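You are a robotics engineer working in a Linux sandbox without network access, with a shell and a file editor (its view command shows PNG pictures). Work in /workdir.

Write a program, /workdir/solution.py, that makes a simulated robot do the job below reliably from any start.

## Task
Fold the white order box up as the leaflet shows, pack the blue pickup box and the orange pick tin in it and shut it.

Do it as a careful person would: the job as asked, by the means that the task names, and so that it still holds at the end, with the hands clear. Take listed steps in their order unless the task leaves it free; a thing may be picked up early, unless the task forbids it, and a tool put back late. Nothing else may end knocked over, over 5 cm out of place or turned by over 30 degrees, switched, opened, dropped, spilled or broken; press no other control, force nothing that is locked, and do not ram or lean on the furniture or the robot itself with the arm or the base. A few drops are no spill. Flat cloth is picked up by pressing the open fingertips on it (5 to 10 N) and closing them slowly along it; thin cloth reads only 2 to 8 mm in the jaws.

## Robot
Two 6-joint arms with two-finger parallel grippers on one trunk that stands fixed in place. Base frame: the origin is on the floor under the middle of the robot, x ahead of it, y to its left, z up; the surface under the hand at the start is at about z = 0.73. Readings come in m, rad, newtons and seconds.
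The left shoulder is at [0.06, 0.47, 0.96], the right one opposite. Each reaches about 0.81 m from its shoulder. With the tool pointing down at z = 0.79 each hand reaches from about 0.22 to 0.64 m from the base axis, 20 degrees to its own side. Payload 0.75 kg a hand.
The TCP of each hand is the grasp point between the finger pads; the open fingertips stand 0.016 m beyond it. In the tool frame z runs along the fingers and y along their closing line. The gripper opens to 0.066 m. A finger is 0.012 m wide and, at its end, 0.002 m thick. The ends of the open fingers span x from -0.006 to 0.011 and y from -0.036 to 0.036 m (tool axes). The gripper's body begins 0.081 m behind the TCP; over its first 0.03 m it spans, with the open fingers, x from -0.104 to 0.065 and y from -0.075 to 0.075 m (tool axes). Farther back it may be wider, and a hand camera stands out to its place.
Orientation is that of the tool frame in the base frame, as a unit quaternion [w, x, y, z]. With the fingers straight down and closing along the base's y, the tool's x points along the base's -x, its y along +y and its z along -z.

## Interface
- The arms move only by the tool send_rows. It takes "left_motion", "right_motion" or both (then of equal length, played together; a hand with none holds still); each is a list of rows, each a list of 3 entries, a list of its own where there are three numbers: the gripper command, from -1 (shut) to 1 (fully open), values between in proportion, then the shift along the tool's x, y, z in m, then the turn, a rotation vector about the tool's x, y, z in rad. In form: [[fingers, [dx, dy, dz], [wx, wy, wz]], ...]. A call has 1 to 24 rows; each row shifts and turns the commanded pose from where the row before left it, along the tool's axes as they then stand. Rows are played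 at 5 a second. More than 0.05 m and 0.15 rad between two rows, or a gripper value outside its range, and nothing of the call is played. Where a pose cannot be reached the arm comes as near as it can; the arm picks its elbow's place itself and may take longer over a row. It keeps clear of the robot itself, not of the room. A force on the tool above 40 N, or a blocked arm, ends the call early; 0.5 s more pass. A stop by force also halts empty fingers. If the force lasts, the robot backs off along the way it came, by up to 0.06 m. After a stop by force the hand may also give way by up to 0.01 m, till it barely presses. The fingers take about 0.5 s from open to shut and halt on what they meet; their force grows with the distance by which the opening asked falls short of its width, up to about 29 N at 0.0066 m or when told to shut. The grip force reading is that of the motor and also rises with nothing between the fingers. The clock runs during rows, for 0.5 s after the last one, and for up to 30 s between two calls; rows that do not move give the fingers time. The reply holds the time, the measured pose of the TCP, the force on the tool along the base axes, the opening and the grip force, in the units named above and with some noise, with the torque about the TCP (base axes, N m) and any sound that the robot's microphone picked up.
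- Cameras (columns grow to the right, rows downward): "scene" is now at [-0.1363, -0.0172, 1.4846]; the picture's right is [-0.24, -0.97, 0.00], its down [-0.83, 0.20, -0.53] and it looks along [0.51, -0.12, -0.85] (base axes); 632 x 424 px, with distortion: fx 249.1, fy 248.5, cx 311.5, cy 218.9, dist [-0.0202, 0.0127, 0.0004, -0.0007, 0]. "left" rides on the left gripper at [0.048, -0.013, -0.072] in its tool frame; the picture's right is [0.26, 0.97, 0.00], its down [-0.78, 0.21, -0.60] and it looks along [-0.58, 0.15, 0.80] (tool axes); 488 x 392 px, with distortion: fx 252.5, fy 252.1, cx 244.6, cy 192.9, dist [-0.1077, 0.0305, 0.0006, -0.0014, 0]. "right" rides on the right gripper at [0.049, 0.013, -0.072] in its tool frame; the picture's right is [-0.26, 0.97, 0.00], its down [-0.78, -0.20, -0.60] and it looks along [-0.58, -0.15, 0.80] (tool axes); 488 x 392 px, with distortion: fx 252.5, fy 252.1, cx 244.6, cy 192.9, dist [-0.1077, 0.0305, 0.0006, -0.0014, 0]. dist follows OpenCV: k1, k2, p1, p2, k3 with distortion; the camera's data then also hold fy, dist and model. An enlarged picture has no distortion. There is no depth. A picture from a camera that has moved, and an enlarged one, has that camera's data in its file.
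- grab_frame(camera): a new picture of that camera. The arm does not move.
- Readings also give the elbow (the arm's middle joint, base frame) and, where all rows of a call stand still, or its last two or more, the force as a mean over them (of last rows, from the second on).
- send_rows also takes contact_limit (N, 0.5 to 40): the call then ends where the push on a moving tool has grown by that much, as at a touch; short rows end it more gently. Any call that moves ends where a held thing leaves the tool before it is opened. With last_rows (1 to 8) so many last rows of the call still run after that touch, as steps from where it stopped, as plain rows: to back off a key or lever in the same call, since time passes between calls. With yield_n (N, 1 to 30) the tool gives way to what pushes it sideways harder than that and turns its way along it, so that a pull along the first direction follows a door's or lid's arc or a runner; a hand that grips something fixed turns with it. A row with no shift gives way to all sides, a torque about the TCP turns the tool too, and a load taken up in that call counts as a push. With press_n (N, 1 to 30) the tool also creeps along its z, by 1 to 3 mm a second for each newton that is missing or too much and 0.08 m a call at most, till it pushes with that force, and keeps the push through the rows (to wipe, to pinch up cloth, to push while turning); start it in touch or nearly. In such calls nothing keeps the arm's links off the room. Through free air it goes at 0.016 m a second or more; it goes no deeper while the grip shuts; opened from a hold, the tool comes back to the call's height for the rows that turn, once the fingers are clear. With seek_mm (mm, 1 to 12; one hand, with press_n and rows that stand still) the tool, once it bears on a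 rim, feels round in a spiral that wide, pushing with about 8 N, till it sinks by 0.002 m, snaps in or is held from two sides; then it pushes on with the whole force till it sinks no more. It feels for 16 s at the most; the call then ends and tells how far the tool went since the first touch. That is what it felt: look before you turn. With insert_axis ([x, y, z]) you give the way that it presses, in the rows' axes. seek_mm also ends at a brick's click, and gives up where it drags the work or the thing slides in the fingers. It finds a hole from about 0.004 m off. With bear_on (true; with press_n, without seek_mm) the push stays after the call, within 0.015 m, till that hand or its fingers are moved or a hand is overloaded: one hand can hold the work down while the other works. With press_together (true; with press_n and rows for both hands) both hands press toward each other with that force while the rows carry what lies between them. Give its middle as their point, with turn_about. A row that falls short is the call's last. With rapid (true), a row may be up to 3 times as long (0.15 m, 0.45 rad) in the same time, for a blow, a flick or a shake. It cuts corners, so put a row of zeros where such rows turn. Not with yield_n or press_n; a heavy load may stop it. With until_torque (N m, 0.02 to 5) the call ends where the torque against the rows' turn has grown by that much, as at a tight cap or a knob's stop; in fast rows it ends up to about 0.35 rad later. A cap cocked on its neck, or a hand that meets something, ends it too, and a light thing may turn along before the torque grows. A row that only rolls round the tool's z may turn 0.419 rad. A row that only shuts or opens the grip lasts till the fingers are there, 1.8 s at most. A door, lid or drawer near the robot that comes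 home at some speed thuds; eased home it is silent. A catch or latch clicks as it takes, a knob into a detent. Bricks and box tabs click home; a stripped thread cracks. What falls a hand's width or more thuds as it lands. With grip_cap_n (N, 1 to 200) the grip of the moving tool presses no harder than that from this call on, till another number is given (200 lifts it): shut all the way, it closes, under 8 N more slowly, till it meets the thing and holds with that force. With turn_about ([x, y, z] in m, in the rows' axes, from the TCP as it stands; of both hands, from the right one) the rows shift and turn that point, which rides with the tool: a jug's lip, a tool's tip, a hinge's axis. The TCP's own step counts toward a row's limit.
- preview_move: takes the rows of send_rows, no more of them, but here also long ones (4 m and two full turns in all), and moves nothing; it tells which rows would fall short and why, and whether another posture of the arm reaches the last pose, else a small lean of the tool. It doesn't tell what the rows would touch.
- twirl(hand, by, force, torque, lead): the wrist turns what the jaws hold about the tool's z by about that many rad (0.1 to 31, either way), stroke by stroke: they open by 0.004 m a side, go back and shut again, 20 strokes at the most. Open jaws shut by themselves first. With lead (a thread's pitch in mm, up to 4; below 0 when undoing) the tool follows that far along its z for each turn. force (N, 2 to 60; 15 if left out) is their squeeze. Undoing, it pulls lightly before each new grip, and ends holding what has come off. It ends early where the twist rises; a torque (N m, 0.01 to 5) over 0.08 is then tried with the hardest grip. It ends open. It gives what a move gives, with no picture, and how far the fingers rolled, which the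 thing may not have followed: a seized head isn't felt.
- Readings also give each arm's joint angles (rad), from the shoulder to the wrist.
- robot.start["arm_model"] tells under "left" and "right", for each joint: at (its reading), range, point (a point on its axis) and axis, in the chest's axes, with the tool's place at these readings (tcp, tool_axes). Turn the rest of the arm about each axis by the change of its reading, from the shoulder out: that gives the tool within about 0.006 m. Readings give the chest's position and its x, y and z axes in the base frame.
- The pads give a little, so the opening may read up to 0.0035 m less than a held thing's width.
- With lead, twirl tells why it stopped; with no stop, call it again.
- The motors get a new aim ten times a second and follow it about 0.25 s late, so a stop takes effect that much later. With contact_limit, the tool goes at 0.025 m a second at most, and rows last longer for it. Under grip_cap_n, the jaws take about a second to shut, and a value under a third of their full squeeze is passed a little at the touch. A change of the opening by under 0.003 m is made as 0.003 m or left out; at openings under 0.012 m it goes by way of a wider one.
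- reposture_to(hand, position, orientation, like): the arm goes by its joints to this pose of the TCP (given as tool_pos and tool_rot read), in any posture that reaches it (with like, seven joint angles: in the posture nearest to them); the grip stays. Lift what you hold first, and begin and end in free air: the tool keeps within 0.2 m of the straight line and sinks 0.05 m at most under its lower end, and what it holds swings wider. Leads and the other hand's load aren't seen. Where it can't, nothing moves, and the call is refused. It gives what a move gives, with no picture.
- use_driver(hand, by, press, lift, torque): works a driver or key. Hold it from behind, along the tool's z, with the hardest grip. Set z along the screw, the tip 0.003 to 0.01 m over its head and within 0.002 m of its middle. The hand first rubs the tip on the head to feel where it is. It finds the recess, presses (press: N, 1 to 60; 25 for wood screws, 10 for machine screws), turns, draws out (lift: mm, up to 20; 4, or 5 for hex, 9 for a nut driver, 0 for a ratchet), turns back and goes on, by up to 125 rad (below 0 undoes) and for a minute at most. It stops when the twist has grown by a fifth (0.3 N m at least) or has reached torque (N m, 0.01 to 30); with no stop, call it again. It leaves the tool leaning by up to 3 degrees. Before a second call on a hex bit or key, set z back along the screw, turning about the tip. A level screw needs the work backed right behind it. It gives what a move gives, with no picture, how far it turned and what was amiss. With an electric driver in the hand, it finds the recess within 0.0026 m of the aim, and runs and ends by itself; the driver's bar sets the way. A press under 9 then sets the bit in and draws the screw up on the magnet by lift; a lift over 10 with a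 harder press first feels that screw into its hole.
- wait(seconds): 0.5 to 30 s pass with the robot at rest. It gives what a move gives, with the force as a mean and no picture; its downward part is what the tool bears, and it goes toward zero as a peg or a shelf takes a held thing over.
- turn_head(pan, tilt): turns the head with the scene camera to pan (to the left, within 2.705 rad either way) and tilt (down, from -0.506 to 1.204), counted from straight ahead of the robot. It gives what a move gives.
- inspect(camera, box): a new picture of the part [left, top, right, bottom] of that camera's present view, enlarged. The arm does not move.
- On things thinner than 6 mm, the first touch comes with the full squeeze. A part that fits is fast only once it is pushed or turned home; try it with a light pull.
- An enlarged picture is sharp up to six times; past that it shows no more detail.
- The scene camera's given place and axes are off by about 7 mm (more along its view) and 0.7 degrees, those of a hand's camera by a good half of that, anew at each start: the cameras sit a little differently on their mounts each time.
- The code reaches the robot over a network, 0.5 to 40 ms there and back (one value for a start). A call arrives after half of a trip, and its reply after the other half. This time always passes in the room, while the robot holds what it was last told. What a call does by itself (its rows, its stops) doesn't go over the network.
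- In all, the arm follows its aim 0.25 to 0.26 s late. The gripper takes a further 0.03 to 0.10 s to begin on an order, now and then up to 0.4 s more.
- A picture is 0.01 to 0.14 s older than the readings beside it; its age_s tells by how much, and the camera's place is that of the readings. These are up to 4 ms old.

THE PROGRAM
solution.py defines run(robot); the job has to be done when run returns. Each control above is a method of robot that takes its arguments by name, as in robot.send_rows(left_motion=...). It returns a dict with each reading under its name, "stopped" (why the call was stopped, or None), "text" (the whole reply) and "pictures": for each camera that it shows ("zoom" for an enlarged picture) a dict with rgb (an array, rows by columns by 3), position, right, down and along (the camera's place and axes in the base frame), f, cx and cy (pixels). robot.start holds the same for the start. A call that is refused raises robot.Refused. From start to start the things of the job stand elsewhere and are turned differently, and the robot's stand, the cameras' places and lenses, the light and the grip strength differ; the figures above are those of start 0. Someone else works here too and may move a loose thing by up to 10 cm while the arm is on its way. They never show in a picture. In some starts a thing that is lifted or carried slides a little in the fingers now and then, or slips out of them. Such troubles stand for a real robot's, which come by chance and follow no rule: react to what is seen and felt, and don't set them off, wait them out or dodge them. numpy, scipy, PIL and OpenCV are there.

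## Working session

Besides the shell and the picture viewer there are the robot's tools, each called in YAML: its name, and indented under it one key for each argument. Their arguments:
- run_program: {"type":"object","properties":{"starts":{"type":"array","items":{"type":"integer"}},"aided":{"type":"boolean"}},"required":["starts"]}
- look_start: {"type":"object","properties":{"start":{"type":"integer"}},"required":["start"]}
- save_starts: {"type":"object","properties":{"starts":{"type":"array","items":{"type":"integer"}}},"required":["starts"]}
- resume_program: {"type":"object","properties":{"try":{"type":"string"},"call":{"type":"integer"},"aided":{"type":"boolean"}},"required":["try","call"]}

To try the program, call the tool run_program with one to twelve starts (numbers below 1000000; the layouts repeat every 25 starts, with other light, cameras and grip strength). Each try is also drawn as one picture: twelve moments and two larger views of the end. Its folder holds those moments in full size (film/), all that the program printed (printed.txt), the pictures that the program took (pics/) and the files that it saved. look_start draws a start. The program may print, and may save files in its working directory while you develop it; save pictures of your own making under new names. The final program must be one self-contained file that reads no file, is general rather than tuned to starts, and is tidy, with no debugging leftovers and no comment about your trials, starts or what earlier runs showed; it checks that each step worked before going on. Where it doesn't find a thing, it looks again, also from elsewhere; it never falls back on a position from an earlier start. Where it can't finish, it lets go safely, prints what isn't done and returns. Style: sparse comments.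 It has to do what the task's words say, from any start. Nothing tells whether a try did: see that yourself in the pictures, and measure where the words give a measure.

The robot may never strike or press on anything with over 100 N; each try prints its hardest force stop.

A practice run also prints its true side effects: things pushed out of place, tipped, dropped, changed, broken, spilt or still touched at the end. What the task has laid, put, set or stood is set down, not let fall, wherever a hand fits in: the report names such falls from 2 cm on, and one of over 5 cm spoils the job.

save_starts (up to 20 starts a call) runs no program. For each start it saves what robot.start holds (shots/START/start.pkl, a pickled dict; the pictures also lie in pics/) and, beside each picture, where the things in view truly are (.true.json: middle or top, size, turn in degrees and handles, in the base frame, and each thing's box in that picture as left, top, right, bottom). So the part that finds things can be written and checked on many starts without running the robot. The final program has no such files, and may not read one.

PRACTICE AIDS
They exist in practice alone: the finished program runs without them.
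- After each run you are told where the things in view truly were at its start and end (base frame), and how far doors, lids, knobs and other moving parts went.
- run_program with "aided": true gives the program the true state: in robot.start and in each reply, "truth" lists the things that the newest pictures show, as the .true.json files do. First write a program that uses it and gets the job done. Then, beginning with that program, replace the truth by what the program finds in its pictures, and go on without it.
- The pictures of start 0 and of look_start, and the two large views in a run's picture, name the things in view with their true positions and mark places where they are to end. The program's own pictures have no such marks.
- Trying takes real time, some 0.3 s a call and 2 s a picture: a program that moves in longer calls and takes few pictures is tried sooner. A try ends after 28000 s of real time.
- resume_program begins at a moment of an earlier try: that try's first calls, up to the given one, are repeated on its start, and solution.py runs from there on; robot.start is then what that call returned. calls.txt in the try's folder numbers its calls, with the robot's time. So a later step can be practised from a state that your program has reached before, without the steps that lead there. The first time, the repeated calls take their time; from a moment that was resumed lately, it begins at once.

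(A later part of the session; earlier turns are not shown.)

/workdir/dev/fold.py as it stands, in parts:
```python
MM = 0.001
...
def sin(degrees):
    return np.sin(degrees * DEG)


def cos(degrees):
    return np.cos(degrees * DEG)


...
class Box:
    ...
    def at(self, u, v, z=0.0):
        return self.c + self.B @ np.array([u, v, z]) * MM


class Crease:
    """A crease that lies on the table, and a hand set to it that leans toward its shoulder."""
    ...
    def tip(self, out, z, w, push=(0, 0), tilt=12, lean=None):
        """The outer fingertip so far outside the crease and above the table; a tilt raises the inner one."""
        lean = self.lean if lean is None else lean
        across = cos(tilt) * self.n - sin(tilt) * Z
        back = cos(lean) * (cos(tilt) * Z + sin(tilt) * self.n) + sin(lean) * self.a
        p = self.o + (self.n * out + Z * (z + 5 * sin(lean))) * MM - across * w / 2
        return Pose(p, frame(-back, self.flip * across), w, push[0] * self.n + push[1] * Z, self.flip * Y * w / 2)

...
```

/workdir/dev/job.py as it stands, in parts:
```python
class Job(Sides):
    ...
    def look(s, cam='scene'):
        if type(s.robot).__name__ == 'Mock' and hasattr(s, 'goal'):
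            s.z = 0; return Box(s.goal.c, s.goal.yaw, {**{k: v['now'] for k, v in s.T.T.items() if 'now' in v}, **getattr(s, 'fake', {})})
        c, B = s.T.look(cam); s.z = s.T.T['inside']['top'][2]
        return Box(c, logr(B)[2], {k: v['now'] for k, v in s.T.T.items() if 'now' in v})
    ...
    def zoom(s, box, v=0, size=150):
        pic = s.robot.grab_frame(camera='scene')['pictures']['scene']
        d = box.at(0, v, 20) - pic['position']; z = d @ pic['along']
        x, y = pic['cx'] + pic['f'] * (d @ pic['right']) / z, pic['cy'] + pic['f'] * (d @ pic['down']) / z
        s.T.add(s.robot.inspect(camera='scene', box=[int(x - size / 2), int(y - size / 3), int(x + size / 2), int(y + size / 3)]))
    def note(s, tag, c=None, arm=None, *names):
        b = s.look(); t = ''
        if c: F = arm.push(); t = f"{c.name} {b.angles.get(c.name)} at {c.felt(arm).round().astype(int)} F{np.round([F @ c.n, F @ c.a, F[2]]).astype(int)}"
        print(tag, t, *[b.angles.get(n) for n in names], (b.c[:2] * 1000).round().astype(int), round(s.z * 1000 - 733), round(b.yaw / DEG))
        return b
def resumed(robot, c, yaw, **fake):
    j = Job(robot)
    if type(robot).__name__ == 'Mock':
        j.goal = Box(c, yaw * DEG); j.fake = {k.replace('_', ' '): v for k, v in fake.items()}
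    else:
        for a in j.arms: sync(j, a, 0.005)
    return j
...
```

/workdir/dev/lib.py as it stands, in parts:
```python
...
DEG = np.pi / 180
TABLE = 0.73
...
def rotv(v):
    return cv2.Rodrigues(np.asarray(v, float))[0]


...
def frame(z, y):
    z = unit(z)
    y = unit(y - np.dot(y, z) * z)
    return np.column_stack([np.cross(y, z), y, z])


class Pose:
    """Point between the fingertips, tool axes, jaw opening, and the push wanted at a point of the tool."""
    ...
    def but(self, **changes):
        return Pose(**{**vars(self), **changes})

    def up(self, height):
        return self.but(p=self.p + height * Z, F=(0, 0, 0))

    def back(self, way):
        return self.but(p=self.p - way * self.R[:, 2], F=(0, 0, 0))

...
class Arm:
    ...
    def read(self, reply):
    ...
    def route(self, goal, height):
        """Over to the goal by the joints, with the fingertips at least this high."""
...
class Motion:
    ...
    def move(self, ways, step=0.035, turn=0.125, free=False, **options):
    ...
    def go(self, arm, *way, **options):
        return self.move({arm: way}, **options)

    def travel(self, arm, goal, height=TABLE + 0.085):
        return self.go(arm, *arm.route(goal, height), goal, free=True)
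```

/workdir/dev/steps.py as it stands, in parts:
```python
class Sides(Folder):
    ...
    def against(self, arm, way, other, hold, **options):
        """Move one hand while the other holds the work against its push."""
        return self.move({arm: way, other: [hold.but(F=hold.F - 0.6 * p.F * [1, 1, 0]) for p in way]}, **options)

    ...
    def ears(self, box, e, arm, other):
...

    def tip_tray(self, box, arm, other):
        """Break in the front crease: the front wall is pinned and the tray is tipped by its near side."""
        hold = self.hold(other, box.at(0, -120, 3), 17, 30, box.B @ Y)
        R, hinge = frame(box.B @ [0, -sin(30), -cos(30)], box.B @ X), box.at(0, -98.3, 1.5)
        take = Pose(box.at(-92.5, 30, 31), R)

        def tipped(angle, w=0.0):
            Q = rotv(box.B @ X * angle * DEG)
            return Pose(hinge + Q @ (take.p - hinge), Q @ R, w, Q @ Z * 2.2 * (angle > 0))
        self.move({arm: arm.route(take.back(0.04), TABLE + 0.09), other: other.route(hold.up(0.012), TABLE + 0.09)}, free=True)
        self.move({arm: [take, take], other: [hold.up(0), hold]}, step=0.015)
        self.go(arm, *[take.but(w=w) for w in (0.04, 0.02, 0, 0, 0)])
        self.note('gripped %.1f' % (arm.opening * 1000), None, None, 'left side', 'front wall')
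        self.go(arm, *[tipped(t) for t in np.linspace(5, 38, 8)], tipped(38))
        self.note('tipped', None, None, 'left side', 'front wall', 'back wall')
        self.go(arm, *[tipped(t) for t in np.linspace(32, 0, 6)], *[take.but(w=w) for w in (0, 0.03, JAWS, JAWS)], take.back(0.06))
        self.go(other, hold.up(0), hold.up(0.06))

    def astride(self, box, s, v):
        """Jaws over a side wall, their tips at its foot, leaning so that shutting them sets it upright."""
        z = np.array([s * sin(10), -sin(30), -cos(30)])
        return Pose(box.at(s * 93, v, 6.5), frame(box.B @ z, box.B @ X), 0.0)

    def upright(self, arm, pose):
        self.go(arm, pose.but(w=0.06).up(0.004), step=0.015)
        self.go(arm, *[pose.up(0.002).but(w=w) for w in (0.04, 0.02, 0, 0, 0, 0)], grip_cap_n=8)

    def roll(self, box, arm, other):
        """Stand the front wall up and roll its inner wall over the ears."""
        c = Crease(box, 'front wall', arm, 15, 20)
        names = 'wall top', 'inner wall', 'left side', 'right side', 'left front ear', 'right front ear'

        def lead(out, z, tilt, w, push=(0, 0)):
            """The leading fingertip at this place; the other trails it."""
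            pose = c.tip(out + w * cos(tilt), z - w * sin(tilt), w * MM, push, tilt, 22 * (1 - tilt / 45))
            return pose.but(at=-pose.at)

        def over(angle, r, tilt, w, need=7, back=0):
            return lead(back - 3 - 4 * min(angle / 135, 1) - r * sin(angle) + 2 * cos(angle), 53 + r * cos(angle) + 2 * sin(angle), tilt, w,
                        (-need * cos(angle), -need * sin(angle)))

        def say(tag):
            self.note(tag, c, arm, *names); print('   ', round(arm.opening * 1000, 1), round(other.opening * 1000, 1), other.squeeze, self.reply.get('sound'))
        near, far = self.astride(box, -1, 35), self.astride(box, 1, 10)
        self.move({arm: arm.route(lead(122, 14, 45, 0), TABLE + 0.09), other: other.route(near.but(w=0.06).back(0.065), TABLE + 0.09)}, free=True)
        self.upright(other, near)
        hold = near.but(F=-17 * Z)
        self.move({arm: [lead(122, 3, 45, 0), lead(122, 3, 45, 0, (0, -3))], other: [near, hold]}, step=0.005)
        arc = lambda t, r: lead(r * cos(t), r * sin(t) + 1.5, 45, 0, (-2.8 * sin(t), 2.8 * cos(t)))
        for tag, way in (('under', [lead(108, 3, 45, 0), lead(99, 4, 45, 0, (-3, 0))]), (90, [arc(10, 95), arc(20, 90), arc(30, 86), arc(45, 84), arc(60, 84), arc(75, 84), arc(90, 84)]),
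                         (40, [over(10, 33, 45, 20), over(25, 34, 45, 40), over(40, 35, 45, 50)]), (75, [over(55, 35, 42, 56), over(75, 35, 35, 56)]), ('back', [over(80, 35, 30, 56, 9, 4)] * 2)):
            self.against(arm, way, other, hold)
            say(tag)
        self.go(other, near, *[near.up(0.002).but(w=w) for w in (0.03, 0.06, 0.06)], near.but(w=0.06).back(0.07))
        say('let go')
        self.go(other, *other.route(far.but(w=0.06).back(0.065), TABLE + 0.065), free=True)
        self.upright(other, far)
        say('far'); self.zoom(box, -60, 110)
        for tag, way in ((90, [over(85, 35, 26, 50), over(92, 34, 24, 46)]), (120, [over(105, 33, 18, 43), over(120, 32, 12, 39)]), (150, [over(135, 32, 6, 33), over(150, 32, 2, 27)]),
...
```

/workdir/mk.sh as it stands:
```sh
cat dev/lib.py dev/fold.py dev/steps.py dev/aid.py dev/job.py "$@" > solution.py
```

View /workdir/v/m.png

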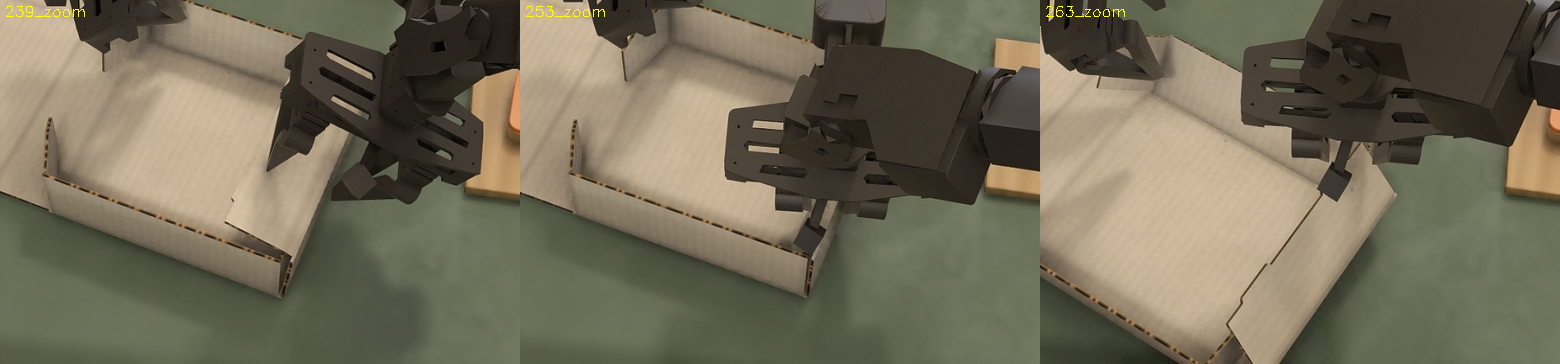

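```bash
cd /workdir
python - <<'E'
s=open('dev/steps.py').read()
s=s[:s.index("    def tip_tray(")]+'''    def tip_tray(self, box, arm, other):
        """Break in the front crease: the front wall is pinned and the tray is tipped by its near side, pinched upright."""
        hold = self.hold(other, box.at(0, -120, 3), 17, 34, box.B @ Y)
        take = Pose(box.at(-93, 35, 9), frame(box.B @ [-sin(9), -sin(32), -cos(32)], box.B @ X), 0.0)
        hinge, wide = box.at(0, -98.3, 1.5), take.but(w=0.056).up(0.007)

        def tipped(angle):
            Q = rotv(box.B @ X * angle * DEG)
            return Pose(hinge + Q @ (take.p - hinge), Q @ take.R, 0.0, Q @ Z * 2.2 * (angle > 0))
        self.move({arm: arm.route(wide.back(0.06), TABLE + 0.09), other: other.route(hold.up(0.012), TABLE + 0.09)}, free=True)
        self.move({arm: [wide, wide], other: [hold.up(0), hold]}, step=0.015)
        self.go(arm, *[take.but(w=w) for w in (0.04, 0.02, 0, 0, 0, 0)], grip_cap_n=14)
        self.note('gripped %.1f' % (arm.opening * 1000), None, None, 'left side', 'front wall')
        self.go(arm, *[tipped(t) for t in np.linspace(5, 46, 9)], tipped(46))
        self.note('tipped', None, None, 'left side', 'front wall', 'back wall')
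        pin = take.but(p=take.p - 0.003 * Z, F=-15 * Z)
        self.go(arm, *[tipped(t) for t in np.linspace(40, 0, 7)], take, pin)
        self.go(other, hold.up(0), hold.up(0.06))
        return pin

    def roll(self, box, arm, other, hold):
        """Stand the front wall up and roll its inner wall over the ears."""
        c = Crease(box, 'front wall', arm, 15, 20)
        names = 'wall top', 'inner wall', 'left side', 'right side', 'left front ear', 'right front ear'

        def lead(out, z, tilt, w, push=(0, 0)):
            """The leading fingertip at this place; the other trails it."""
            pose = c.tip(out + w * cos(tilt), z - w * sin(tilt), w * MM, push, tilt, 22 * (1 - tilt / 45))
            return pose.but(at=-pose.at)

        def over(angle, r, tilt, w, need=7):
            return lead(-3 - 4 * min(angle / 135, 1) - r * sin(angle) + 2 * cos(angle), 53 + r * cos(angle) + 2 * sin(angle), tilt, w,
                        (-need * cos(angle), -need * sin(angle)))

        def say(tag):
            self.note(tag, c, arm, *names); print('   ', round(arm.opening * 1000, 1), arm.squeeze, round(other.opening * 1000, 1), other.squeeze, self.reply.get('sound'))
        self.travel(arm, lead(122, 16, 45, 0), TABLE + 0.09)
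        arc = lambda t, r: lead(r * cos(t), r * sin(t) + 1.5, 45, 0, (-2.8 * sin(t), 2.8 * cos(t)))
        for tag, way in (('under', [lead(122, 7, 45, 0), lead(108, 7, 45, 0), lead(96, 7, 45, 0)]), (90, [arc(12, 93), arc(20, 90), arc(30, 86), arc(45, 84), arc(60, 84), arc(75, 84), arc(90, 84)]),
                         (75, [over(10, 33, 45, 20), over(25, 34, 45, 40), over(40, 35, 45, 50), over(55, 35, 42, 52), over(75, 35, 35, 52)]),
                         (90, [over(85, 35, 28, 50), over(92, 35, 24, 48)]), (120, [over(105, 34, 18, 45), over(120, 33, 12, 41)])):
            self.against(arm, way, other, hold)
            say(tag)
        for tag, way in ((150, [over(135, 32, 6, 33), over(150, 32, 2, 27)]),
                         (180, [over(165, 33, 0, 18), over(180, 34, 0, 8, 0), over(180, 34, 0, 0, 0), over(180, 34, 0, 0, 0)])):
            self.go(arm, *way, grip_cap_n=200)
            say(tag)
        print(self.reply['text'][:200])
        self.zoom(box, -60, 110)
        self.go(arm, *[arm.aim.but(w=0.03)] * 3)
        say('open')
        self.go(arm, arm.aim.up(0.07), step=0.02)
        self.go(other, hold.up(0), *[hold.up(0.004).but(w=w) for w in (0.015, 0.025, 0.025)], hold.but(w=0.025).back(0.08), step=0.02)
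        say('rolled'); self.zoom(box, -60, 110)
'''
open('dev/steps.py','w').write(s)
E
cat > dev/h4.py <<'E'
@guarded
def run(robot):
    j = resumed(robot, (0.401, 0.10), 2)
    hold = j.tip_tray(j.look(), j.left, j.right)
    j.roll(j.note('rest', None, None, 'front wall', 'wall top', 'inner wall'), j.right, j.left, hold)
E
sh mk.sh dev/h4.py; python mock.py 10 | grep -E "UNR|TOO|Err|FAIL"
```

```text
UNR HANDS 16 ['roll:428'] 0.028
UNR HANDS 17 ['roll:429'] 0.026
```

resume_program:
  try: "041_start10"
  call: 154
  aided: true

```text
start 10: the program ran to its end; ended at 160 s after 40 calls; force stops 1, the hardest at 40 N; side effects: wj box is still touched; wj box front is still touched; wj box inner is still touched; wj box left side is still touched; picture: runs/046_start10/film.png
truly, at the start (base frame, m): white order box middle [0.447, 0.113, 0.731], turned 2.0 degrees; blue pickup box middle [0.499, -0.257, 0.749], turned -179.0 degrees; white order box inside top [0.447, 0.115, 0.733], turned 2.0 degrees; orange pick tin middle [0.501, -0.17, 0.747], turned 173.0 degrees; white order box left side middle [0.33, 0.109, 0.731], turned to 0.0 degrees (shut 90.0, open 0.0); white order box inner wall middle [0.453, -0.065, 0.731], turned to 0.0 degrees (shut 90.0, open 0.0); order board middle [0.5, -0.215, 0.734], turned 178.0 degrees; white order box wall top middle [0.452, -0.037, 0.731], turned to -0.0 degrees (shut 90.0, open 0.0); white order box left front ear middle [0.335, -0.013, 0.731], turned to -0.0 degrees (shut 90.0, open 0.0); white order box left back ear middle [0.326, 0.23, 0.731], turned to 0.0 degrees (shut 90.0, open 0.0); white order box front wall middle [0.451, -0.009, 0.731], turned to -0.0 degrees (shut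 90.0, open 0.0); white order box back wall middle [0.443, 0.235, 0.731], turned to -0.0 degrees (shut 90.0, open 0.0); white order box right front ear middle [0.568, -0.005, 0.731], turned to -0.0 degrees (shut 90.0, open 0.0); white order box left lid wing middle [0.332, 0.351, 0.731], turned to 0.0 degrees (shut 90.0, open 0.0); white order box right side middle [0.564, 0.117, 0.731], turned to 0.0 degrees (shut 90.0, open 0.0); white order box lid middle [0.438, 0.351, 0.731], turned to 0.0 degrees (shut 90.0, open 0.0)
truly, at the end (base frame, m): white order box middle [0.405, 0.101, 0.732], turned 2.0 degrees; blue pickup box middle [0.499, -0.257, 0.749], turned -179.0 degrees; white order box inside top [0.405, 0.103, 0.733], turned 2.0 degrees; white order box wall top middle [0.409, 0.008, 0.783], turned to 59.2 degrees (shut 90.0, open 0.0); white order box inner wall middle [0.408, 0.035, 0.779], turned to 44.0 degrees (shut 90.0, open 0.0); white order box left side middle [0.314, 0.097, 0.757], turned to 92.0 degrees (shut 90.0, open 0.0); white order box front wall middle [0.409, 0.005, 0.757], turned to 90.5 degrees (shut 90.0, open 0.0); white order box left front ear middle [0.347, 0.005, 0.756], turned to 90.1 degrees (shut 90.0, open 0.0); white order box left back ear middle [0.338, 0.197, 0.756], turned to 78.6 degrees (shut 90.0, open 0.0); white order box back wall middle [0.4, 0.223, 0.732], turned to 0.0 degrees (shut 90.0, open 0.0); white order box right side middle [0.496, 0.105, 0.757], turned to 91.4 degrees (shut 90.0, open 0.0); white order box right back ear middle [0.465, 0.205, 0.756], turned to 73.1 degrees (shut 90.0, open 0.0); white order box left lid wing middle [0.289, 0.338, 0.732], turned to 1.3 degrees (shut 90.0, open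 0.0); white order box lid middle [0.395, 0.339, 0.731], turned to -0.0 degrees (shut 90.0, open 0.0); order board middle [0.5, -0.215, 0.734], turned 178.0 degrees; white order box right lid wing middle [0.502, 0.347, 0.732], turned to 1.3 degrees (shut 90.0, open 0.0)
truly, parts that move: white order box left side turns from 90 (shut) to 0 (open) degrees: 0 at the start, 0 to 92 on the way, 92 at the end; white order box inner wall turns from 90 (shut) to 0 (open) degrees: 0 at the start, 0 to 44 on the way, 44 at the end; white order box wall top turns from 90 (shut) to 0 (open) degrees: -0 at the start, -0 to 68.6 on the way, 59.2 at the end; white order box left front ear turns from 90 (shut) to 0 (open) degrees: -0 at the start, -0 to 90.1 on the way, 90.1 at the end; white order box left back ear turns from 90 (shut) to 0 (open) degrees: 0 at the start, 0 to 78.7 on the way, 78.6 at the end; white order box front wall turns from 90 (shut) to 0 (open) degrees: -0 at the start, -0.1 to 90.5 on the way, 90.5 at the end; white order box back wall turns from 90 (shut) to 0 (open) degrees: -0 at the start, -2.8 to -0 on the way, 0 at the end; white order box right front ear turns from 90 (shut) to 0 (open) degrees: -0 at the start, -0 to 129.8 on the way, 121.9 at the end
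gripped 3.6  92.0 -0.1 [403 102] 0 2
tipped  92.0 45.1 -2.8 [404  72] 69 2
rest  8.4 1.3 0.0 [403 102] 0 2
under front wall 8.4 at [98  3] F[-2 -1 -1] 1.3 0.0 92.0 66.6 88.4 73.0 [403 102] 0 2
    0.0 25.8 3.6 11.7 None
90 front wall 83.5 at [ 0 82] F[-7 -3 -7] 7.4 6.3 92.0 66.5 89.4 86.7 [404 103] 0 2
    0.0 26.0 3.7 12.9 None
75 front wall 90.4 at [ 2 29] F[-1 -1 -6] 65.3 14.1 92.0 77.4 89.8 122.1 [404 103] 0 2
    50.5 2.4 3.4 12.2 None
90 front wall 90.3 at [ 4 31] F[-3 -3 -9] 68.2 26.5 92.0 87.9 89.8 128.0 [405 103] 0 2
    48.1 1.8 3.4 12.0 None
120 front wall 90.3 at [ 0 41] F[ -4  -6 -16] 68.6 30.5 92.0 91.6 89.8 129.8 [405 103] 0 2
    41.1 1.1 3.4 12.0 None
150 front wall 90.5 at [-3 49] F[  0  -7 -18] 60.4 41.5 92.0 92.2 90.0 129.2 [405 103] 0 2
    36.7 31.0 3.4 11.8 None
FAILED stopped in row 5 (right hand): the force on the tool passed its limit at 40 N (the readings are from after the stop); the commanded pose is now the measured one ['run:493', 'roll:422', 'go:205']
```

```bash
cd /workdir
python - <<'E'
s=open('dev/steps.py').read()
a=s.index("    def tip_tray("); b=s.index("    def roll(")
s=s[:a]+'''    def tip_tray(self, box, arm, other, top=58):
        """Break in the inner wall's crease: that wall is pinned and the tray is tipped by its near side, pinched upright."""
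        hold = self.hold(other, box.at(0, -176, 3), 19, 25, box.B @ Y)
        take = Pose(box.at(-93, 35, 9.5), frame(box.B @ [-sin(9), -sin(38), -cos(38)], box.B @ X), 0.0)
        hinge, wide = box.at(0, -155.2, 1.5), take.but(w=0.056).up(0.007)

        def tipped(angle, load=1):
            Q = rotv(box.B @ X * angle * DEG)
            return Pose(hinge + Q @ (take.p - hinge), Q @ take.R, 0.0, Q @ box.B @ [0, 2, 2.2] * load)
        self.move({arm: arm.route(wide.back(0.06), TABLE + 0.09), other: other.route(hold.up(0.012), TABLE + 0.09)}, free=True)
        self.move({arm: [wide, wide], other: [hold.up(0), hold]}, step=0.015)
        self.go(arm, *[take.but(w=w) for w in (0.04, 0.02, 0, 0, 0, 0)], grip_cap_n=14)
        self.note('gripped %.1f' % (arm.opening * 1000), None, None, 'left side', 'front wall')
        self.go(arm, *[tipped(t) for t in np.linspace(5, top, 11)], tipped(top))
        self.note('tipped', None, None, 'left side', 'front wall', 'wall top', 'inner wall', 'back wall')
        self.go(arm, tipped(top - 12, 0.5), tipped(top - 24, 0))
        self.go(other, hold.up(0), hold.back(0.06), step=0.015)
        pin = take.but(p=take.p - 0.003 * Z, F=-15 * Z)
        self.go(arm, *[tipped(t, 0) for t in np.linspace(top - 30, 0, 6)], take, pin)
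        return pin

'''+s[b:]
a=s.index("        self.travel(arm, lead(122, 16"); b=s.index("            self.against(arm, way, other, hold)\n            say(tag)")
s=s[:a]+'''        self.travel(arm, lead(120, 18, 45, 0), TABLE + 0.09)
        arc = lambda t, r: lead(r * cos(t), r * sin(t) + 1.5, 45, 0, (-2.8 * sin(t), 2.8 * cos(t)))
        for tag, way in (('under', [lead(120, 8, 45, 0), lead(105, 8, 45, 0), lead(92, 9, 45, 0)]), (45, [arc(12, 89), arc(20, 87), arc(30, 85), arc(45, 84)]), (90, [arc(60, 84), arc(75, 84), arc(90, 84)]),
                         (60, [over(25, 36, 45, 20), over(40, 36, 45, 45), over(60, 36, 42, 52)]), (75, [over(75, 36, 35, 52)] * 2),
                         (90, [over(85, 35, 28, 50), over(92, 35, 24, 48)]), (120, [over(105, 34, 18, 45), over(120, 33, 12, 41)])):
'''+s[b:]
open('dev/steps.py','w').write(s)
E
sh mk.sh dev/h4.py; python mock.py 10 | grep -E "UNR|TOO|Err|FAIL"
```

```text
(no output)
```

resume_program:
  try: "041_start10"
  call: 154
  aided: true

```text
start 10: the program ran to its end; ended at 160 s after 42 calls; force stops 1, the hardest at 40 N; side effects: wj box is still touched; wj box inner is still touched; wj box left side is still touched; picture: runs/047_start10/film.png
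truly, at the start (base frame, m): white order box middle [0.447, 0.113, 0.731], turned 2.0 degrees; blue pickup box middle [0.499, -0.257, 0.749], turned -179.0 degrees; white order box inside top [0.447, 0.115, 0.733], turned 2.0 degrees; orange pick tin middle [0.501, -0.17, 0.747], turned 173.0 degrees; white order box left side middle [0.33, 0.109, 0.731], turned to 0.0 degrees (shut 90.0, open 0.0); white order box inner wall middle [0.453, -0.065, 0.731], turned to 0.0 degrees (shut 90.0, open 0.0); order board middle [0.5, -0.215, 0.734], turned 178.0 degrees; white order box wall top middle [0.452, -0.037, 0.731], turned to -0.0 degrees (shut 90.0, open 0.0); white order box left front ear middle [0.335, -0.013, 0.731], turned to -0.0 degrees (shut 90.0, open 0.0); white order box left back ear middle [0.326, 0.23, 0.731], turned to 0.0 degrees (shut 90.0, open 0.0); white order box front wall middle [0.451, -0.009, 0.731], turned to -0.0 degrees (shut 90.0, open 0.0); white order box back wall middle [0.443, 0.235, 0.731], turned to -0.0 degrees (shut 90.0, open 0.0); white order box right front ear middle [0.568, -0.005, 0.731], turned to -0.0 degrees (shut 90.0, open 0.0); white order box left lid wing middle [0.332, 0.351, 0.731], turned to 0.0 degrees (shut 90.0, open 0.0); white order box right side middle [0.564, 0.117, 0.731], turned to 0.0 degrees (shut 90.0, open 0.0); white order box lid middle [0.438, 0.351, 0.731], turned to 0.0 degrees (shut 90.0, open 0.0)
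truly, at the end (base frame, m): white order box middle [0.405, 0.096, 0.731], turned 0.0 degrees; blue pickup box middle [0.499, -0.257, 0.749], turned -179.0 degrees; white order box inside top [0.405, 0.097, 0.733], turned 0.0 degrees; orange pick tin middle [0.501, -0.17, 0.747], turned 173.0 degrees; white order box inner wall middle [0.405, 0.027, 0.792], turned to 57.2 degrees (shut 90.0, open 0.0); white order box wall top middle [0.405, 0.001, 0.785], turned to 23.0 degrees (shut 90.0, open 0.0); white order box left side middle [0.315, 0.096, 0.757], turned to 91.9 degrees (shut 90.0, open 0.0); white order box front wall middle [0.405, -0.001, 0.757], turned to 90.5 degrees (shut 90.0, open 0.0); white order box left front ear middle [0.344, 0.003, 0.756], turned to 90.3 degrees (shut 90.0, open 0.0); white order box left back ear middle [0.34, 0.203, 0.756], turned to 61.3 degrees (shut 90.0, open 0.0); white order box back wall middle [0.406, 0.217, 0.731], turned to -0.0 degrees (shut 90.0, open 0.0); white order box right side middle [0.504, 0.095, 0.756], turned to 72.5 degrees (shut 90.0, open 0.0); white order box right back ear middle [0.479, 0.197, 0.763], turned to 72.9 degrees (shut 90.0, open 0.0); white order box left lid wing middle [0.3, 0.338, 0.732], turned to 1.3 degrees (shut 90.0, open 0.0); white order box lid middle [0.406, 0.334, 0.731], turned to -0.0 degrees (shut 90.0, open 0.0); order board middle [0.5, -0.215, 0.734], turned 178.0 degrees
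truly, parts that move: white order box left side turns from 90 (shut) to 0 (open) degrees: 0 at the start, 0 to 92.1 on the way, 91.9 at the end; white order box inner wall turns from 90 (shut) to 0 (open) degrees: 0 at the start, 0 to 57.2 on the way, 57.2 at the end; white order box wall top turns from 90 (shut) to 0 (open) degrees: -0 at the start, -0 to 23 on the way, 23 at the end; white order box left front ear turns from 90 (shut) to 0 (open) degrees: -0 at the start, -0 to 90.3 on the way, 90.3 at the end; white order box left back ear turns from 90 (shut) to 0 (open) degrees: 0 at the start, 0 to 78.7 on the way, 61.3 at the end; white order box front wall turns from 90 (shut) to 0 (open) degrees: -0 at the start, -0.6 to 90.8 on the way, 90.5 at the end; white order box back wall turns from 90 (shut) to 0 (open) degrees: -0 at the start, -2.9 to 0.1 on the way, -0 at the end; white order box right front ear turns from 90 (shut) to 0 (open) degrees: -0 at the start, -0 to 112.3 on the way, 112.3 at the end
gripped 3.4  92.1 -0.6 [403 101] 0 2
tipped  91.6 3.9 14.2 40.7 -2.9 [406  30] 129 2
rest  -0.0 0.8 16.8 [404  95] 0 -1
under front wall -0.0 at [97  3] F[-2 -1  1] 0.2 16.4 92.0 66.6 79.9 72.8 [404  95] 0 -1
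    0.0 25.1 3.0 14.8 None
45 front wall 17.4 at [64 54] F[-1  2  4] 14.6 39.7 89.8 66.6 81.0 72.8 [404  96] 0 -1
    0.0 25.7 3.7 14.6 None
90 front wall 65.7 at [ 1 82] F[-2  1  0] 16.2 38.1 91.9 66.5 88.9 78.2 [404  96] 0 -1
    0.0 25.2 3.0 11.0 None
60 front wall 88.4 at [ 0 33] F[ 1  0 -6] 19.5 51.1 91.9 68.5 89.6 103.6 [404  96] 0 -1
    52.8 3.9 3.0 11.3 None
75 front wall 90.7 at [ 1 34] F[ -8  -5 -18] 20.5 54.6 91.9 70.3 90.2 109.3 [404  96] 0 -1
    52.6 3.4 3.0 11.6 None
90 front wall 90.8 at [ 1 44] F[-12  -8 -20] 22.7 55.6 91.9 71.6 90.3 111.4 [404  96] 0 -1
    47.7 0.3 3.0 11.9 None
FAILED stopped in row 2 (right hand): the force on the tool passed its limit at 40 N (the readings are from after the stop); the commanded pose is now the measured one ['run:494', 'roll:419', 'against:306']
```

```bash
cd /workdir
python - <<'E'
s=open('dev/steps.py').read()
a=s.index("    def tip_tray(")
s=s[:a]+'''    def astride(self, box, s, v):
        """Shut jaws at the foot of a side wall, leaning so that they hold it upright."""
        return Pose(box.at(s * 92.5, v, 9), frame(box.B @ [s * sin(9), -sin(30), -cos(30)], box.B @ X), 0.0)

    def pinch(self, arm, take):
        self.go(arm, *[take.but(w=w).up(w / 8) for w in (0.054, 0.054, 0.04, 0.02, 0, 0, 0, 0)], grip_cap_n=14, step=0.02)

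    def unpinch(self, arm, take):
        self.go(arm, take, *[take.but(w=w).up(h) for w, h in ((0, 0), (0.012, 0.001), (0.014, 0.002), (0.02, 0.012), (0.034, 0.025))],
                take.but(w=0.04).up(0.08), step=0.02)

    def tip_tray(self, box, arm, other):
        """Break in the front crease: the front wall is pinned and the tray is tipped by its near side, pinched upright."""
        hold = self.hold(other, box.at(0, -120, 3), 17, 34, box.B @ Y)
        take, hinge = self.astride(box, -1, 28), box.at(0, -98.3, 1.5)

        def tipped(angle):
            Q = rotv(box.B @ X * angle * DEG)
            return Pose(hinge + Q @ (take.p - hinge), Q @ take.R, 0.0, Q @ Z * 2.2 * (angle > 0))
        self.move({arm: arm.route(take.but(w=0.054).up(0.065), TABLE + 0.09), other: other.route(hold.up(0.012), TABLE + 0.09)}, free=True)
        self.go(other, hold.up(0), hold)
        self.pinch(arm, take)
        self.note('gripped %.1f' % (arm.opening * 1000), None, None, 'left side', 'front wall')
        self.go(arm, *[tipped(t) for t in np.linspace(5, 40, 8)], tipped(40))
        self.note('tipped', None, None, 'left side', 'front wall', 'back wall')
        self.go(arm, *[tipped(t) for t in np.linspace(34, 0, 6)], take, take.up(-0.003).but(F=-15 * Z))
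        self.go(other, hold.up(0), hold.up(0.06))

    def roll(self, box, arm, other):
        """Stand the front wall up and roll its inner wall over the ears."""
        c = Crease(box, 'front wall', arm, 10, 20)
        names = 'wall top', 'inner wall', 'left side', 'right side', 'left front ear', 'right front ear'
        near, far = self.astride(box, -1, 28), self.astride(box, 1, 15)

        def lead(out, z, tilt, w, push=(0, 0)):
            """The leading fingertip at this place; the other trails it."""
            pose = c.tip(out + w * cos(tilt), z - w * sin(tilt), w * MM, push, tilt, 22 * (1 - tilt / 45))
            return pose.but(at=-pose.at)

        def over(angle, r, tilt, w, need=7):
            return lead(-3 - 4 * min(angle / 135, 1) - r * sin(angle) + 2 * cos(angle), 53 + r * cos(angle) + 2 * sin(angle), tilt, w,
                        (-need * cos(angle), -need * sin(angle)))

        def say(tag):
            self.note(tag, c, arm, *names); print('   ', round(arm.opening * 1000, 1), arm.squeeze, round(other.opening * 1000, 1), other.squeeze, self.reply.get('sound'))
        self.travel(arm, lead(122, 16, 45, 0), TABLE + 0.09)
        hold = other.aim
        arc = lambda t, r: lead(r * cos(t), r * sin(t) + 1.5, 45, 0, (-2.8 * sin(t), 2.8 * cos(t)))
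        for tag, way in (('under', [lead(122, 7, 45, 0), lead(108, 7, 45, 0), lead(96, 7, 45, 0)]), (90, [arc(12, 93), arc(20, 90), arc(30, 86), arc(45, 84), arc(60, 84), arc(75, 84), arc(90, 84)]),
                         (75, [over(10, 33, 45, 20), over(25, 34, 45, 42), over(40, 35, 45, 56), over(55, 35, 42, 58), over(76, 35, 33, 56)])):
            self.against(arm, way, other, hold)
            say(tag)
        self.unpinch(other, near)
        say('let go')
        self.travel(other, far.but(w=0.054).up(0.07), TABLE + 0.085)
        self.pinch(other, far)
        self.go(other, far.up(-0.003).but(F=-8 * Z))
        say('far')
        for tag, way in ((90, [over(85, 35, 28, 52), over(92, 35, 24, 49)]), (120, [over(105, 34, 18, 45), over(120, 33, 12, 41)]), (150, [over(135, 32, 6, 33), over(150, 32, 2, 27)]),
                         (180, [over(165, 33, 0, 18), over(180, 34, 0, 8, 0), over(180, 34, 0, 0, 0), over(180, 34, 0, 0, 0)])):
            self.go(arm, *way, **({'grip_cap_n': 200} if tag == 150 else {}))
            say(tag)
        print(self.reply['text'][:200])
        self.zoom(box, -60, 110)
        self.go(arm, *[arm.aim.but(w=0.03)] * 3)
        say('open')
        self.go(arm, arm.aim.up(0.06), step=0.02)
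        self.unpinch(other, far)
        say('rolled'); self.zoom(box, -60, 110)
'''
open('dev/steps.py','w').write(s)
E
cat > dev/h4.py <<'E'
@guarded
def run(robot):
    j = resumed(robot, (0.401, 0.10), 2)
    box = j.look()
    j.tip_tray(box, j.left, j.right)
    j.roll(box, j.right, j.left)
E
sh mk.sh dev/h4.py; python mock.py 10 | grep -E "UNR|TOO|Err|FAIL"
```

```text
(no output)
```

resume_program:
  try: "041_start10"
  call: 154
  aided: true

```text
start 10: the program ran to its end; ended at 175 s after 62 calls; force stops 0; side effects: none; picture: runs/048_start10/film.png
truly, at the start (base frame, m): white order box middle [0.447, 0.113, 0.731], turned 2.0 degrees; blue pickup box middle [0.499, -0.257, 0.749], turned -179.0 degrees; white order box inside top [0.447, 0.115, 0.733], turned 2.0 degrees; orange pick tin middle [0.501, -0.17, 0.747], turned 173.0 degrees; white order box left side middle [0.33, 0.109, 0.731], turned to 0.0 degrees (shut 90.0, open 0.0); white order box inner wall middle [0.453, -0.065, 0.731], turned to 0.0 degrees (shut 90.0, open 0.0); order board middle [0.5, -0.215, 0.734], turned 178.0 degrees; white order box wall top middle [0.452, -0.037, 0.731], turned to -0.0 degrees (shut 90.0, open 0.0); white order box left front ear middle [0.335, -0.013, 0.731], turned to -0.0 degrees (shut 90.0, open 0.0); white order box left back ear middle [0.326, 0.23, 0.731], turned to 0.0 degrees (shut 90.0, open 0.0); white order box front wall middle [0.451, -0.009, 0.731], turned to -0.0 degrees (shut 90.0, open 0.0); white order box back wall middle [0.443, 0.235, 0.731], turned to -0.0 degrees (shut 90.0, open 0.0); white order box right front ear middle [0.568, -0.005, 0.731], turned to -0.0 degrees (shut 90.0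, open 0.0); white order box left lid wing middle [0.332, 0.351, 0.731], turned to 0.0 degrees (shut 90.0, open 0.0); white order box right side middle [0.564, 0.117, 0.731], turned to 0.0 degrees (shut 90.0, open 0.0); white order box lid middle [0.438, 0.351, 0.731], turned to 0.0 degrees (shut 90.0, open 0.0)
truly, at the end (base frame, m): white order box middle [0.398, 0.096, 0.732], turned 5.0 degrees; blue pickup box middle [0.499, -0.257, 0.749], turned -179.0 degrees; white order box inside top [0.398, 0.098, 0.733], turned 5.0 degrees; orange pick tin middle [0.501, -0.17, 0.747], turned 173.0 degrees; white order box inner wall middle [0.407, -0.011, 0.793], turned to 33.0 degrees (shut 90.0, open 0.0); white order box wall top middle [0.409, -0.031, 0.774], turned to 54.6 degrees (shut 90.0, open 0.0); white order box left front ear middle [0.336, -0.008, 0.764], turned to 80.3 degrees (shut 90.0, open 0.0); white order box right side middle [0.497, 0.104, 0.755], turned to 71.5 degrees (shut 90.0, open 0.0); white order box front wall middle [0.408, -0.016, 0.751], turned to 51.2 degrees (shut 90.0, open 0.0); white order box right back ear middle [0.463, 0.203, 0.764], turned to 72.7 degrees (shut 90.0, open 0.0); white order box right front ear middle [0.479, 0.001, 0.764], turned to 73.9 degrees (shut 90.0, open 0.0); white order box left side middle [0.3, 0.087, 0.756], turned to 73.8 degrees (shut 90.0, open 0.0); white order box back wall middle [0.388, 0.217, 0.732], turned to -0.0 degrees (shut 90.0, open 0.0); white order box left back ear middle [0.318, 0.188, 0.763], turned to 78.5 degrees (shut 90.0, open 0.0); white order box right lid wing middle [0.484, 0.346, 0.732], turned to 1.3 degrees (shut 90.0, open 0.0); white order box lid middle [0.378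, 0.333, 0.731], turned to 0.0 degrees (shut 90.0, open 0.0)
truly, parts that move: white order box left side turns from 90 (shut) to 0 (open) degrees: 0 at the start, 0 to 92 on the way, 73.8 at the end; white order box inner wall turns from 90 (shut) to 0 (open) degrees: 0 at the start, 0 to 63.3 on the way, 33 at the end; white order box wall top turns from 90 (shut) to 0 (open) degrees: -0 at the start, -0 to 98 on the way, 54.6 at the end; white order box left front ear turns from 90 (shut) to 0 (open) degrees: -0 at the start, -0 to 90 on the way, 80.3 at the end; white order box left back ear turns from 90 (shut) to 0 (open) degrees: 0 at the start, 0 to 78.7 on the way, 78.5 at the end; white order box front wall turns from 90 (shut) to 0 (open) degrees: -0 at the start, -0.1 to 90.5 on the way, 51.2 at the end; white order box back wall turns from 90 (shut) to 0 (open) degrees: -0 at the start, -3.2 to 0.4 on the way, -0 at the end; white order box right front ear turns from 90 (shut) to 0 (open) degrees: -0 at the start, -0 to 122.7 on the way, 73.9 at the end
gripped 21.5  84.3 -0.1 [403 103] 0 2
tipped  92.0 36.6 -3.2 [404  83] 58 3
under front wall 7.0 at [98  4] F[0 0 0] 1.1 0.0 92.0 66.6 88.3 73.1 [403 103] 0 2
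    0.0 25.6 3.7 13.6 None
90 front wall 78.9 at [ 2 82] F[-7 -3 -7] 8.6 7.3 92.0 66.5 89.1 84.6 [404 105] 0 3
    0.0 26.5 4.0 14.9 None
75 front wall 90.1 at [ 7 28] F[-3 -3 -8] 63.3 13.9 92.0 75.7 89.6 120.4 [404 105] 0 3
    56.4 2.7 3.9 14.8 None
let go front wall 90.5 at [ 6 27] F[ -3  -2 -12] 65.8 12.5 88.1 77.0 90.0 122.2 [406 104] 0 2
    56.4 2.6 38.2 0.0 None
far front wall 90.0 at [ 7 23] F[-3 -2 -8] 76.8 10.4 88.7 91.6 89.6 89.6 [403 102] 0 3
    55.9 0.9 3.3 14.9 None
90 front wall 89.5 at [11 21] F[-1 -1 -3] 97.8 14.1 90.0 91.5 89.6 89.6 [403 102] 0 3
    49.6 1.6 3.2 14.2 None
120 front wall 89.6 at [13 17] F[ 3 -1 -1] 98.0 50.3 90.0 91.5 89.6 89.6 [403 101] 0 4
    41.1 1.3 3.0 14.4 None
150 front wall 89.4 at [ 7 23] F[ 5 -1 -3] 97.5 60.6 89.9 91.5 89.6 89.6 [402  99] 0 4
    27.8 2.7 2.9 13.7 None
180 front wall 88.8 at [ 3 24] F[-2 -2 -3] 96.3 63.3 90.0 91.5 89.5 89.6 [402  97] 0 5
    19.3 33.0 2.9 14.2 None
time_s: 167.9
left_tool_pos: [0.4869, 0.1256, 0.7495]
left_tool_rot: [0.234, 0.655, 0.707, -0.128]
left_wrist_force: [-0.4, 0.0, 16.7]
left_torque: [-0.03, 0.26, -0.13]
left_opening: 0.0029
left_grasp
open front wall 88.4 at [ 6 24] F[3 3 7] 94.7 54.6 89.7 91.5 89.5 89.6 [402  97] 0 5
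    30.4 0.8 2.9 14.0 None
rolled front wall 51.2 at [ 7 74] F[0 0 4] 54.6 33.0 73.8 71.5 80.3 73.9 [398  98] 0 5
    30.3 0.0 40.6 0.0 None
```

```bash
cd /workdir
python - <<'E'
s=open('dev/steps.py').read()
s=s.replace("(-need * cos(angle), -need * sin(angle)))","(-need * max(cos(angle), 0), -need * sin(angle)))")
a=s.index("        for tag, way in ((90, [over(85, 35, 28, 52)"); b=s.index("            self.go(arm, *way, **({'grip")
s=s[:a]+'''        for tag, way in ((120, [over(85, 35, 28, 52), over(92, 35, 24, 49), over(105, 35, 17, 46), over(120, 36, 9, 42)]), (150, [over(135, 38, 2, 37), over(150, 40, -3, 30), over(158, 41, -5, 26)]),
                         (180, [over(165, 42, -3, 20), over(172, 42, 0, 14, 0), over(180, 42, 3, 6, 0), over(180, 42, 3, 0, 0), over(180, 42, 3, 0, 0)])):
'''+s[b:]
s=s.replace("for w in (0.054, 0.054, 0.04, 0.02, 0, 0, 0, 0)]","for w in (0.054, 0.054, 0.04, 0.02, 0, 0, 0, 0, 0, 0, 0)]")
s=s.replace("print(self.reply['text'][:200])","print([l for l in self.reply['text'].splitlines() if not l.startswith(('left_', 'right_', 'chest', 'head', 'truth'))][:6])")
open('dev/steps.py','w').write(s)
E
sh mk.sh dev/h4.py; python mock.py 10 | grep -E "UNR|TOO|Err|FAIL"
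```

```text
(no output)
```

resume_program:
  try: "041_start10"
  call: 154
  aided: true

```text
start 10: the program ran to its end; ended at 170 s after 43 calls; force stops 0; side effects: wj box is still touched; wj box front is still touched; wj box inner is still touched; wj box right side is still touched; picture: runs/049_start10/film.png
truly, at the start (base frame, m): white order box middle [0.447, 0.113, 0.731], turned 2.0 degrees; blue pickup box middle [0.499, -0.257, 0.749], turned -179.0 degrees; white order box inside top [0.447, 0.115, 0.733], turned 2.0 degrees; orange pick tin middle [0.501, -0.17, 0.747], turned 173.0 degrees; white order box left side middle [0.33, 0.109, 0.731], turned to 0.0 degrees (shut 90.0, open 0.0); white order box inner wall middle [0.453, -0.065, 0.731], turned to 0.0 degrees (shut 90.0, open 0.0); order board middle [0.5, -0.215, 0.734], turned 178.0 degrees; white order box wall top middle [0.452, -0.037, 0.731], turned to -0.0 degrees (shut 90.0, open 0.0); white order box left front ear middle [0.335, -0.013, 0.731], turned to -0.0 degrees (shut 90.0, open 0.0); white order box left back ear middle [0.326, 0.23, 0.731], turned to 0.0 degrees (shut 90.0, open 0.0); white order box front wall middle [0.451, -0.009, 0.731], turned to -0.0 degrees (shut 90.0, open 0.0); white order box back wall middle [0.443, 0.235, 0.731], turned to -0.0 degrees (shut 90.0, open 0.0); white order box right front ear middle [0.568, -0.005, 0.731], turned to -0.0 degrees (shut 90.0, open 0.0); white order box left lid wing middle [0.332, 0.351, 0.731], turned to 0.0 degrees (shut 90.0, open 0.0); white order box right side middle [0.564, 0.117, 0.731], turned to 0.0 degrees (shut 90.0, open 0.0); white order box lid middle [0.438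, 0.351, 0.731], turned to 0.0 degrees (shut 90.0, open 0.0)
truly, at the end (base frame, m): white order box middle [0.403, 0.099, 0.731], turned 4.0 degrees; blue pickup box middle [0.499, -0.257, 0.749], turned -179.0 degrees; orange pick tin middle [0.501, -0.17, 0.747], turned 173.0 degrees; white order box right side middle [0.494, 0.105, 0.757], turned to 91.5 degrees (shut 90.0, open 0.0); white order box inner wall middle [0.409, 0.017, 0.759], turned to 74.7 degrees (shut 90.0, open 0.0); white order box front wall middle [0.41, 0.002, 0.757], turned to 88.6 degrees (shut 90.0, open 0.0); white order box left front ear middle [0.347, 0.002, 0.757], turned to 89.5 degrees (shut 90.0, open 0.0); white order box wall top middle [0.409, 0.005, 0.782], turned to 87.1 degrees (shut 90.0, open 0.0); white order box right back ear middle [0.461, 0.204, 0.756], turned to 73.2 degrees (shut 90.0, open 0.0); white order box left side middle [0.312, 0.093, 0.757], turned to 88.9 degrees (shut 90.0, open 0.0); white order box back wall middle [0.395, 0.221, 0.732], turned to 0.0 degrees (shut 90.0, open 0.0); white order box left back ear middle [0.333, 0.193, 0.757], turned to 78.6 degrees (shut 90.0, open 0.0); white order box right lid wing middle [0.494, 0.347, 0.732], turned to 1.3 degrees (shut 90.0, open 0.0); white order box lid middle [0.388, 0.337, 0.731], turned to -0.0 degrees (shut 90.0, open 0.0); order board middle [0.5, -0.215, 0.734], turned 178.0 degrees; order box leaflet middle [0.756, 0.132, 0.863], turned -100.0 degrees
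truly, parts that move: white order box left side turns from 90 (shut) to 0 (open) degrees: 0 at the start, 0 to 92 on the way, 88.9 at the end; white order box inner wall turns from 90 (shut) to 0 (open) degrees: 0 at the start, 0 to 74.7 on the way, 74.7 at the end; white order box wall top turns from 90 (shut) to 0 (open) degrees: -0 at the start, -0 to 97.7 on the way, 87.1 at the end; white order box left front ear turns from 90 (shut) to 0 (open) degrees: -0 at the start, -0 to 90 on the way, 89.5 at the end; white order box left back ear turns from 90 (shut) to 0 (open) degrees: 0 at the start, 0 to 78.7 on the way, 78.6 at the end; white order box front wall turns from 90 (shut) to 0 (open) degrees: -0 at the start, -0.1 to 90.5 on the way, 88.6 at the end; white order box back wall turns from 90 (shut) to 0 (open) degrees: -0 at the start, -2.8 to 0.1 on the way, 0 at the end; white order box right front ear turns from 90 (shut) to 0 (open) degrees: -0 at the start, -0 to 123.4 on the way, 89.6 at the end
gripped 3.6  92.0 -0.0 [403 103] 0 2
tipped  92.0 38.5 -2.8 [404  80] 63 2
under front wall 7.6 at [97  3] F[1 1 0] 1.3 0.0 92.0 66.6 88.3 73.1 [404 103] 0 2
    0.0 26.1 3.7 12.5 None
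90 front wall 79.8 at [ 1 82] F[-6 -3 -7] 8.7 7.4 92.0 66.5 89.1 85.0 [405 105] 0 2
    0.0 25.7 4.0 13.3 None
75 front wall 90.1 at [ 6 28] F[-1 -2 -7] 64.1 14.0 92.0 76.3 89.6 121.1 [405 104] 0 2
    56.5 2.8 3.7 12.4 None
let go front wall 90.5 at [ 6 27] F[-1 -1 -7] 66.7 12.4 88.2 77.5 90.0 122.8 [406 104] 0 2
    56.5 2.2 40.8 0.0 None
far front wall 90.1 at [ 7 22] F[-2 -1 -5] 77.6 10.4 88.7 91.6 89.7 89.7 [403 102] 0 3
    55.9 1.2 3.2 18.4 None
120 front wall 88.9 at [ 8 20] F[ 1  0 -1] 97.7 39.9 90.0 91.5 89.6 89.6 [403 101] 0 3
    42.8 0.6 3.2 13.7 None
FAILED stopped in row 4 (right hand): the held thing left the tool; the commanded pose is now the measured one ['run:509', 'roll:437', 'go:205']
```

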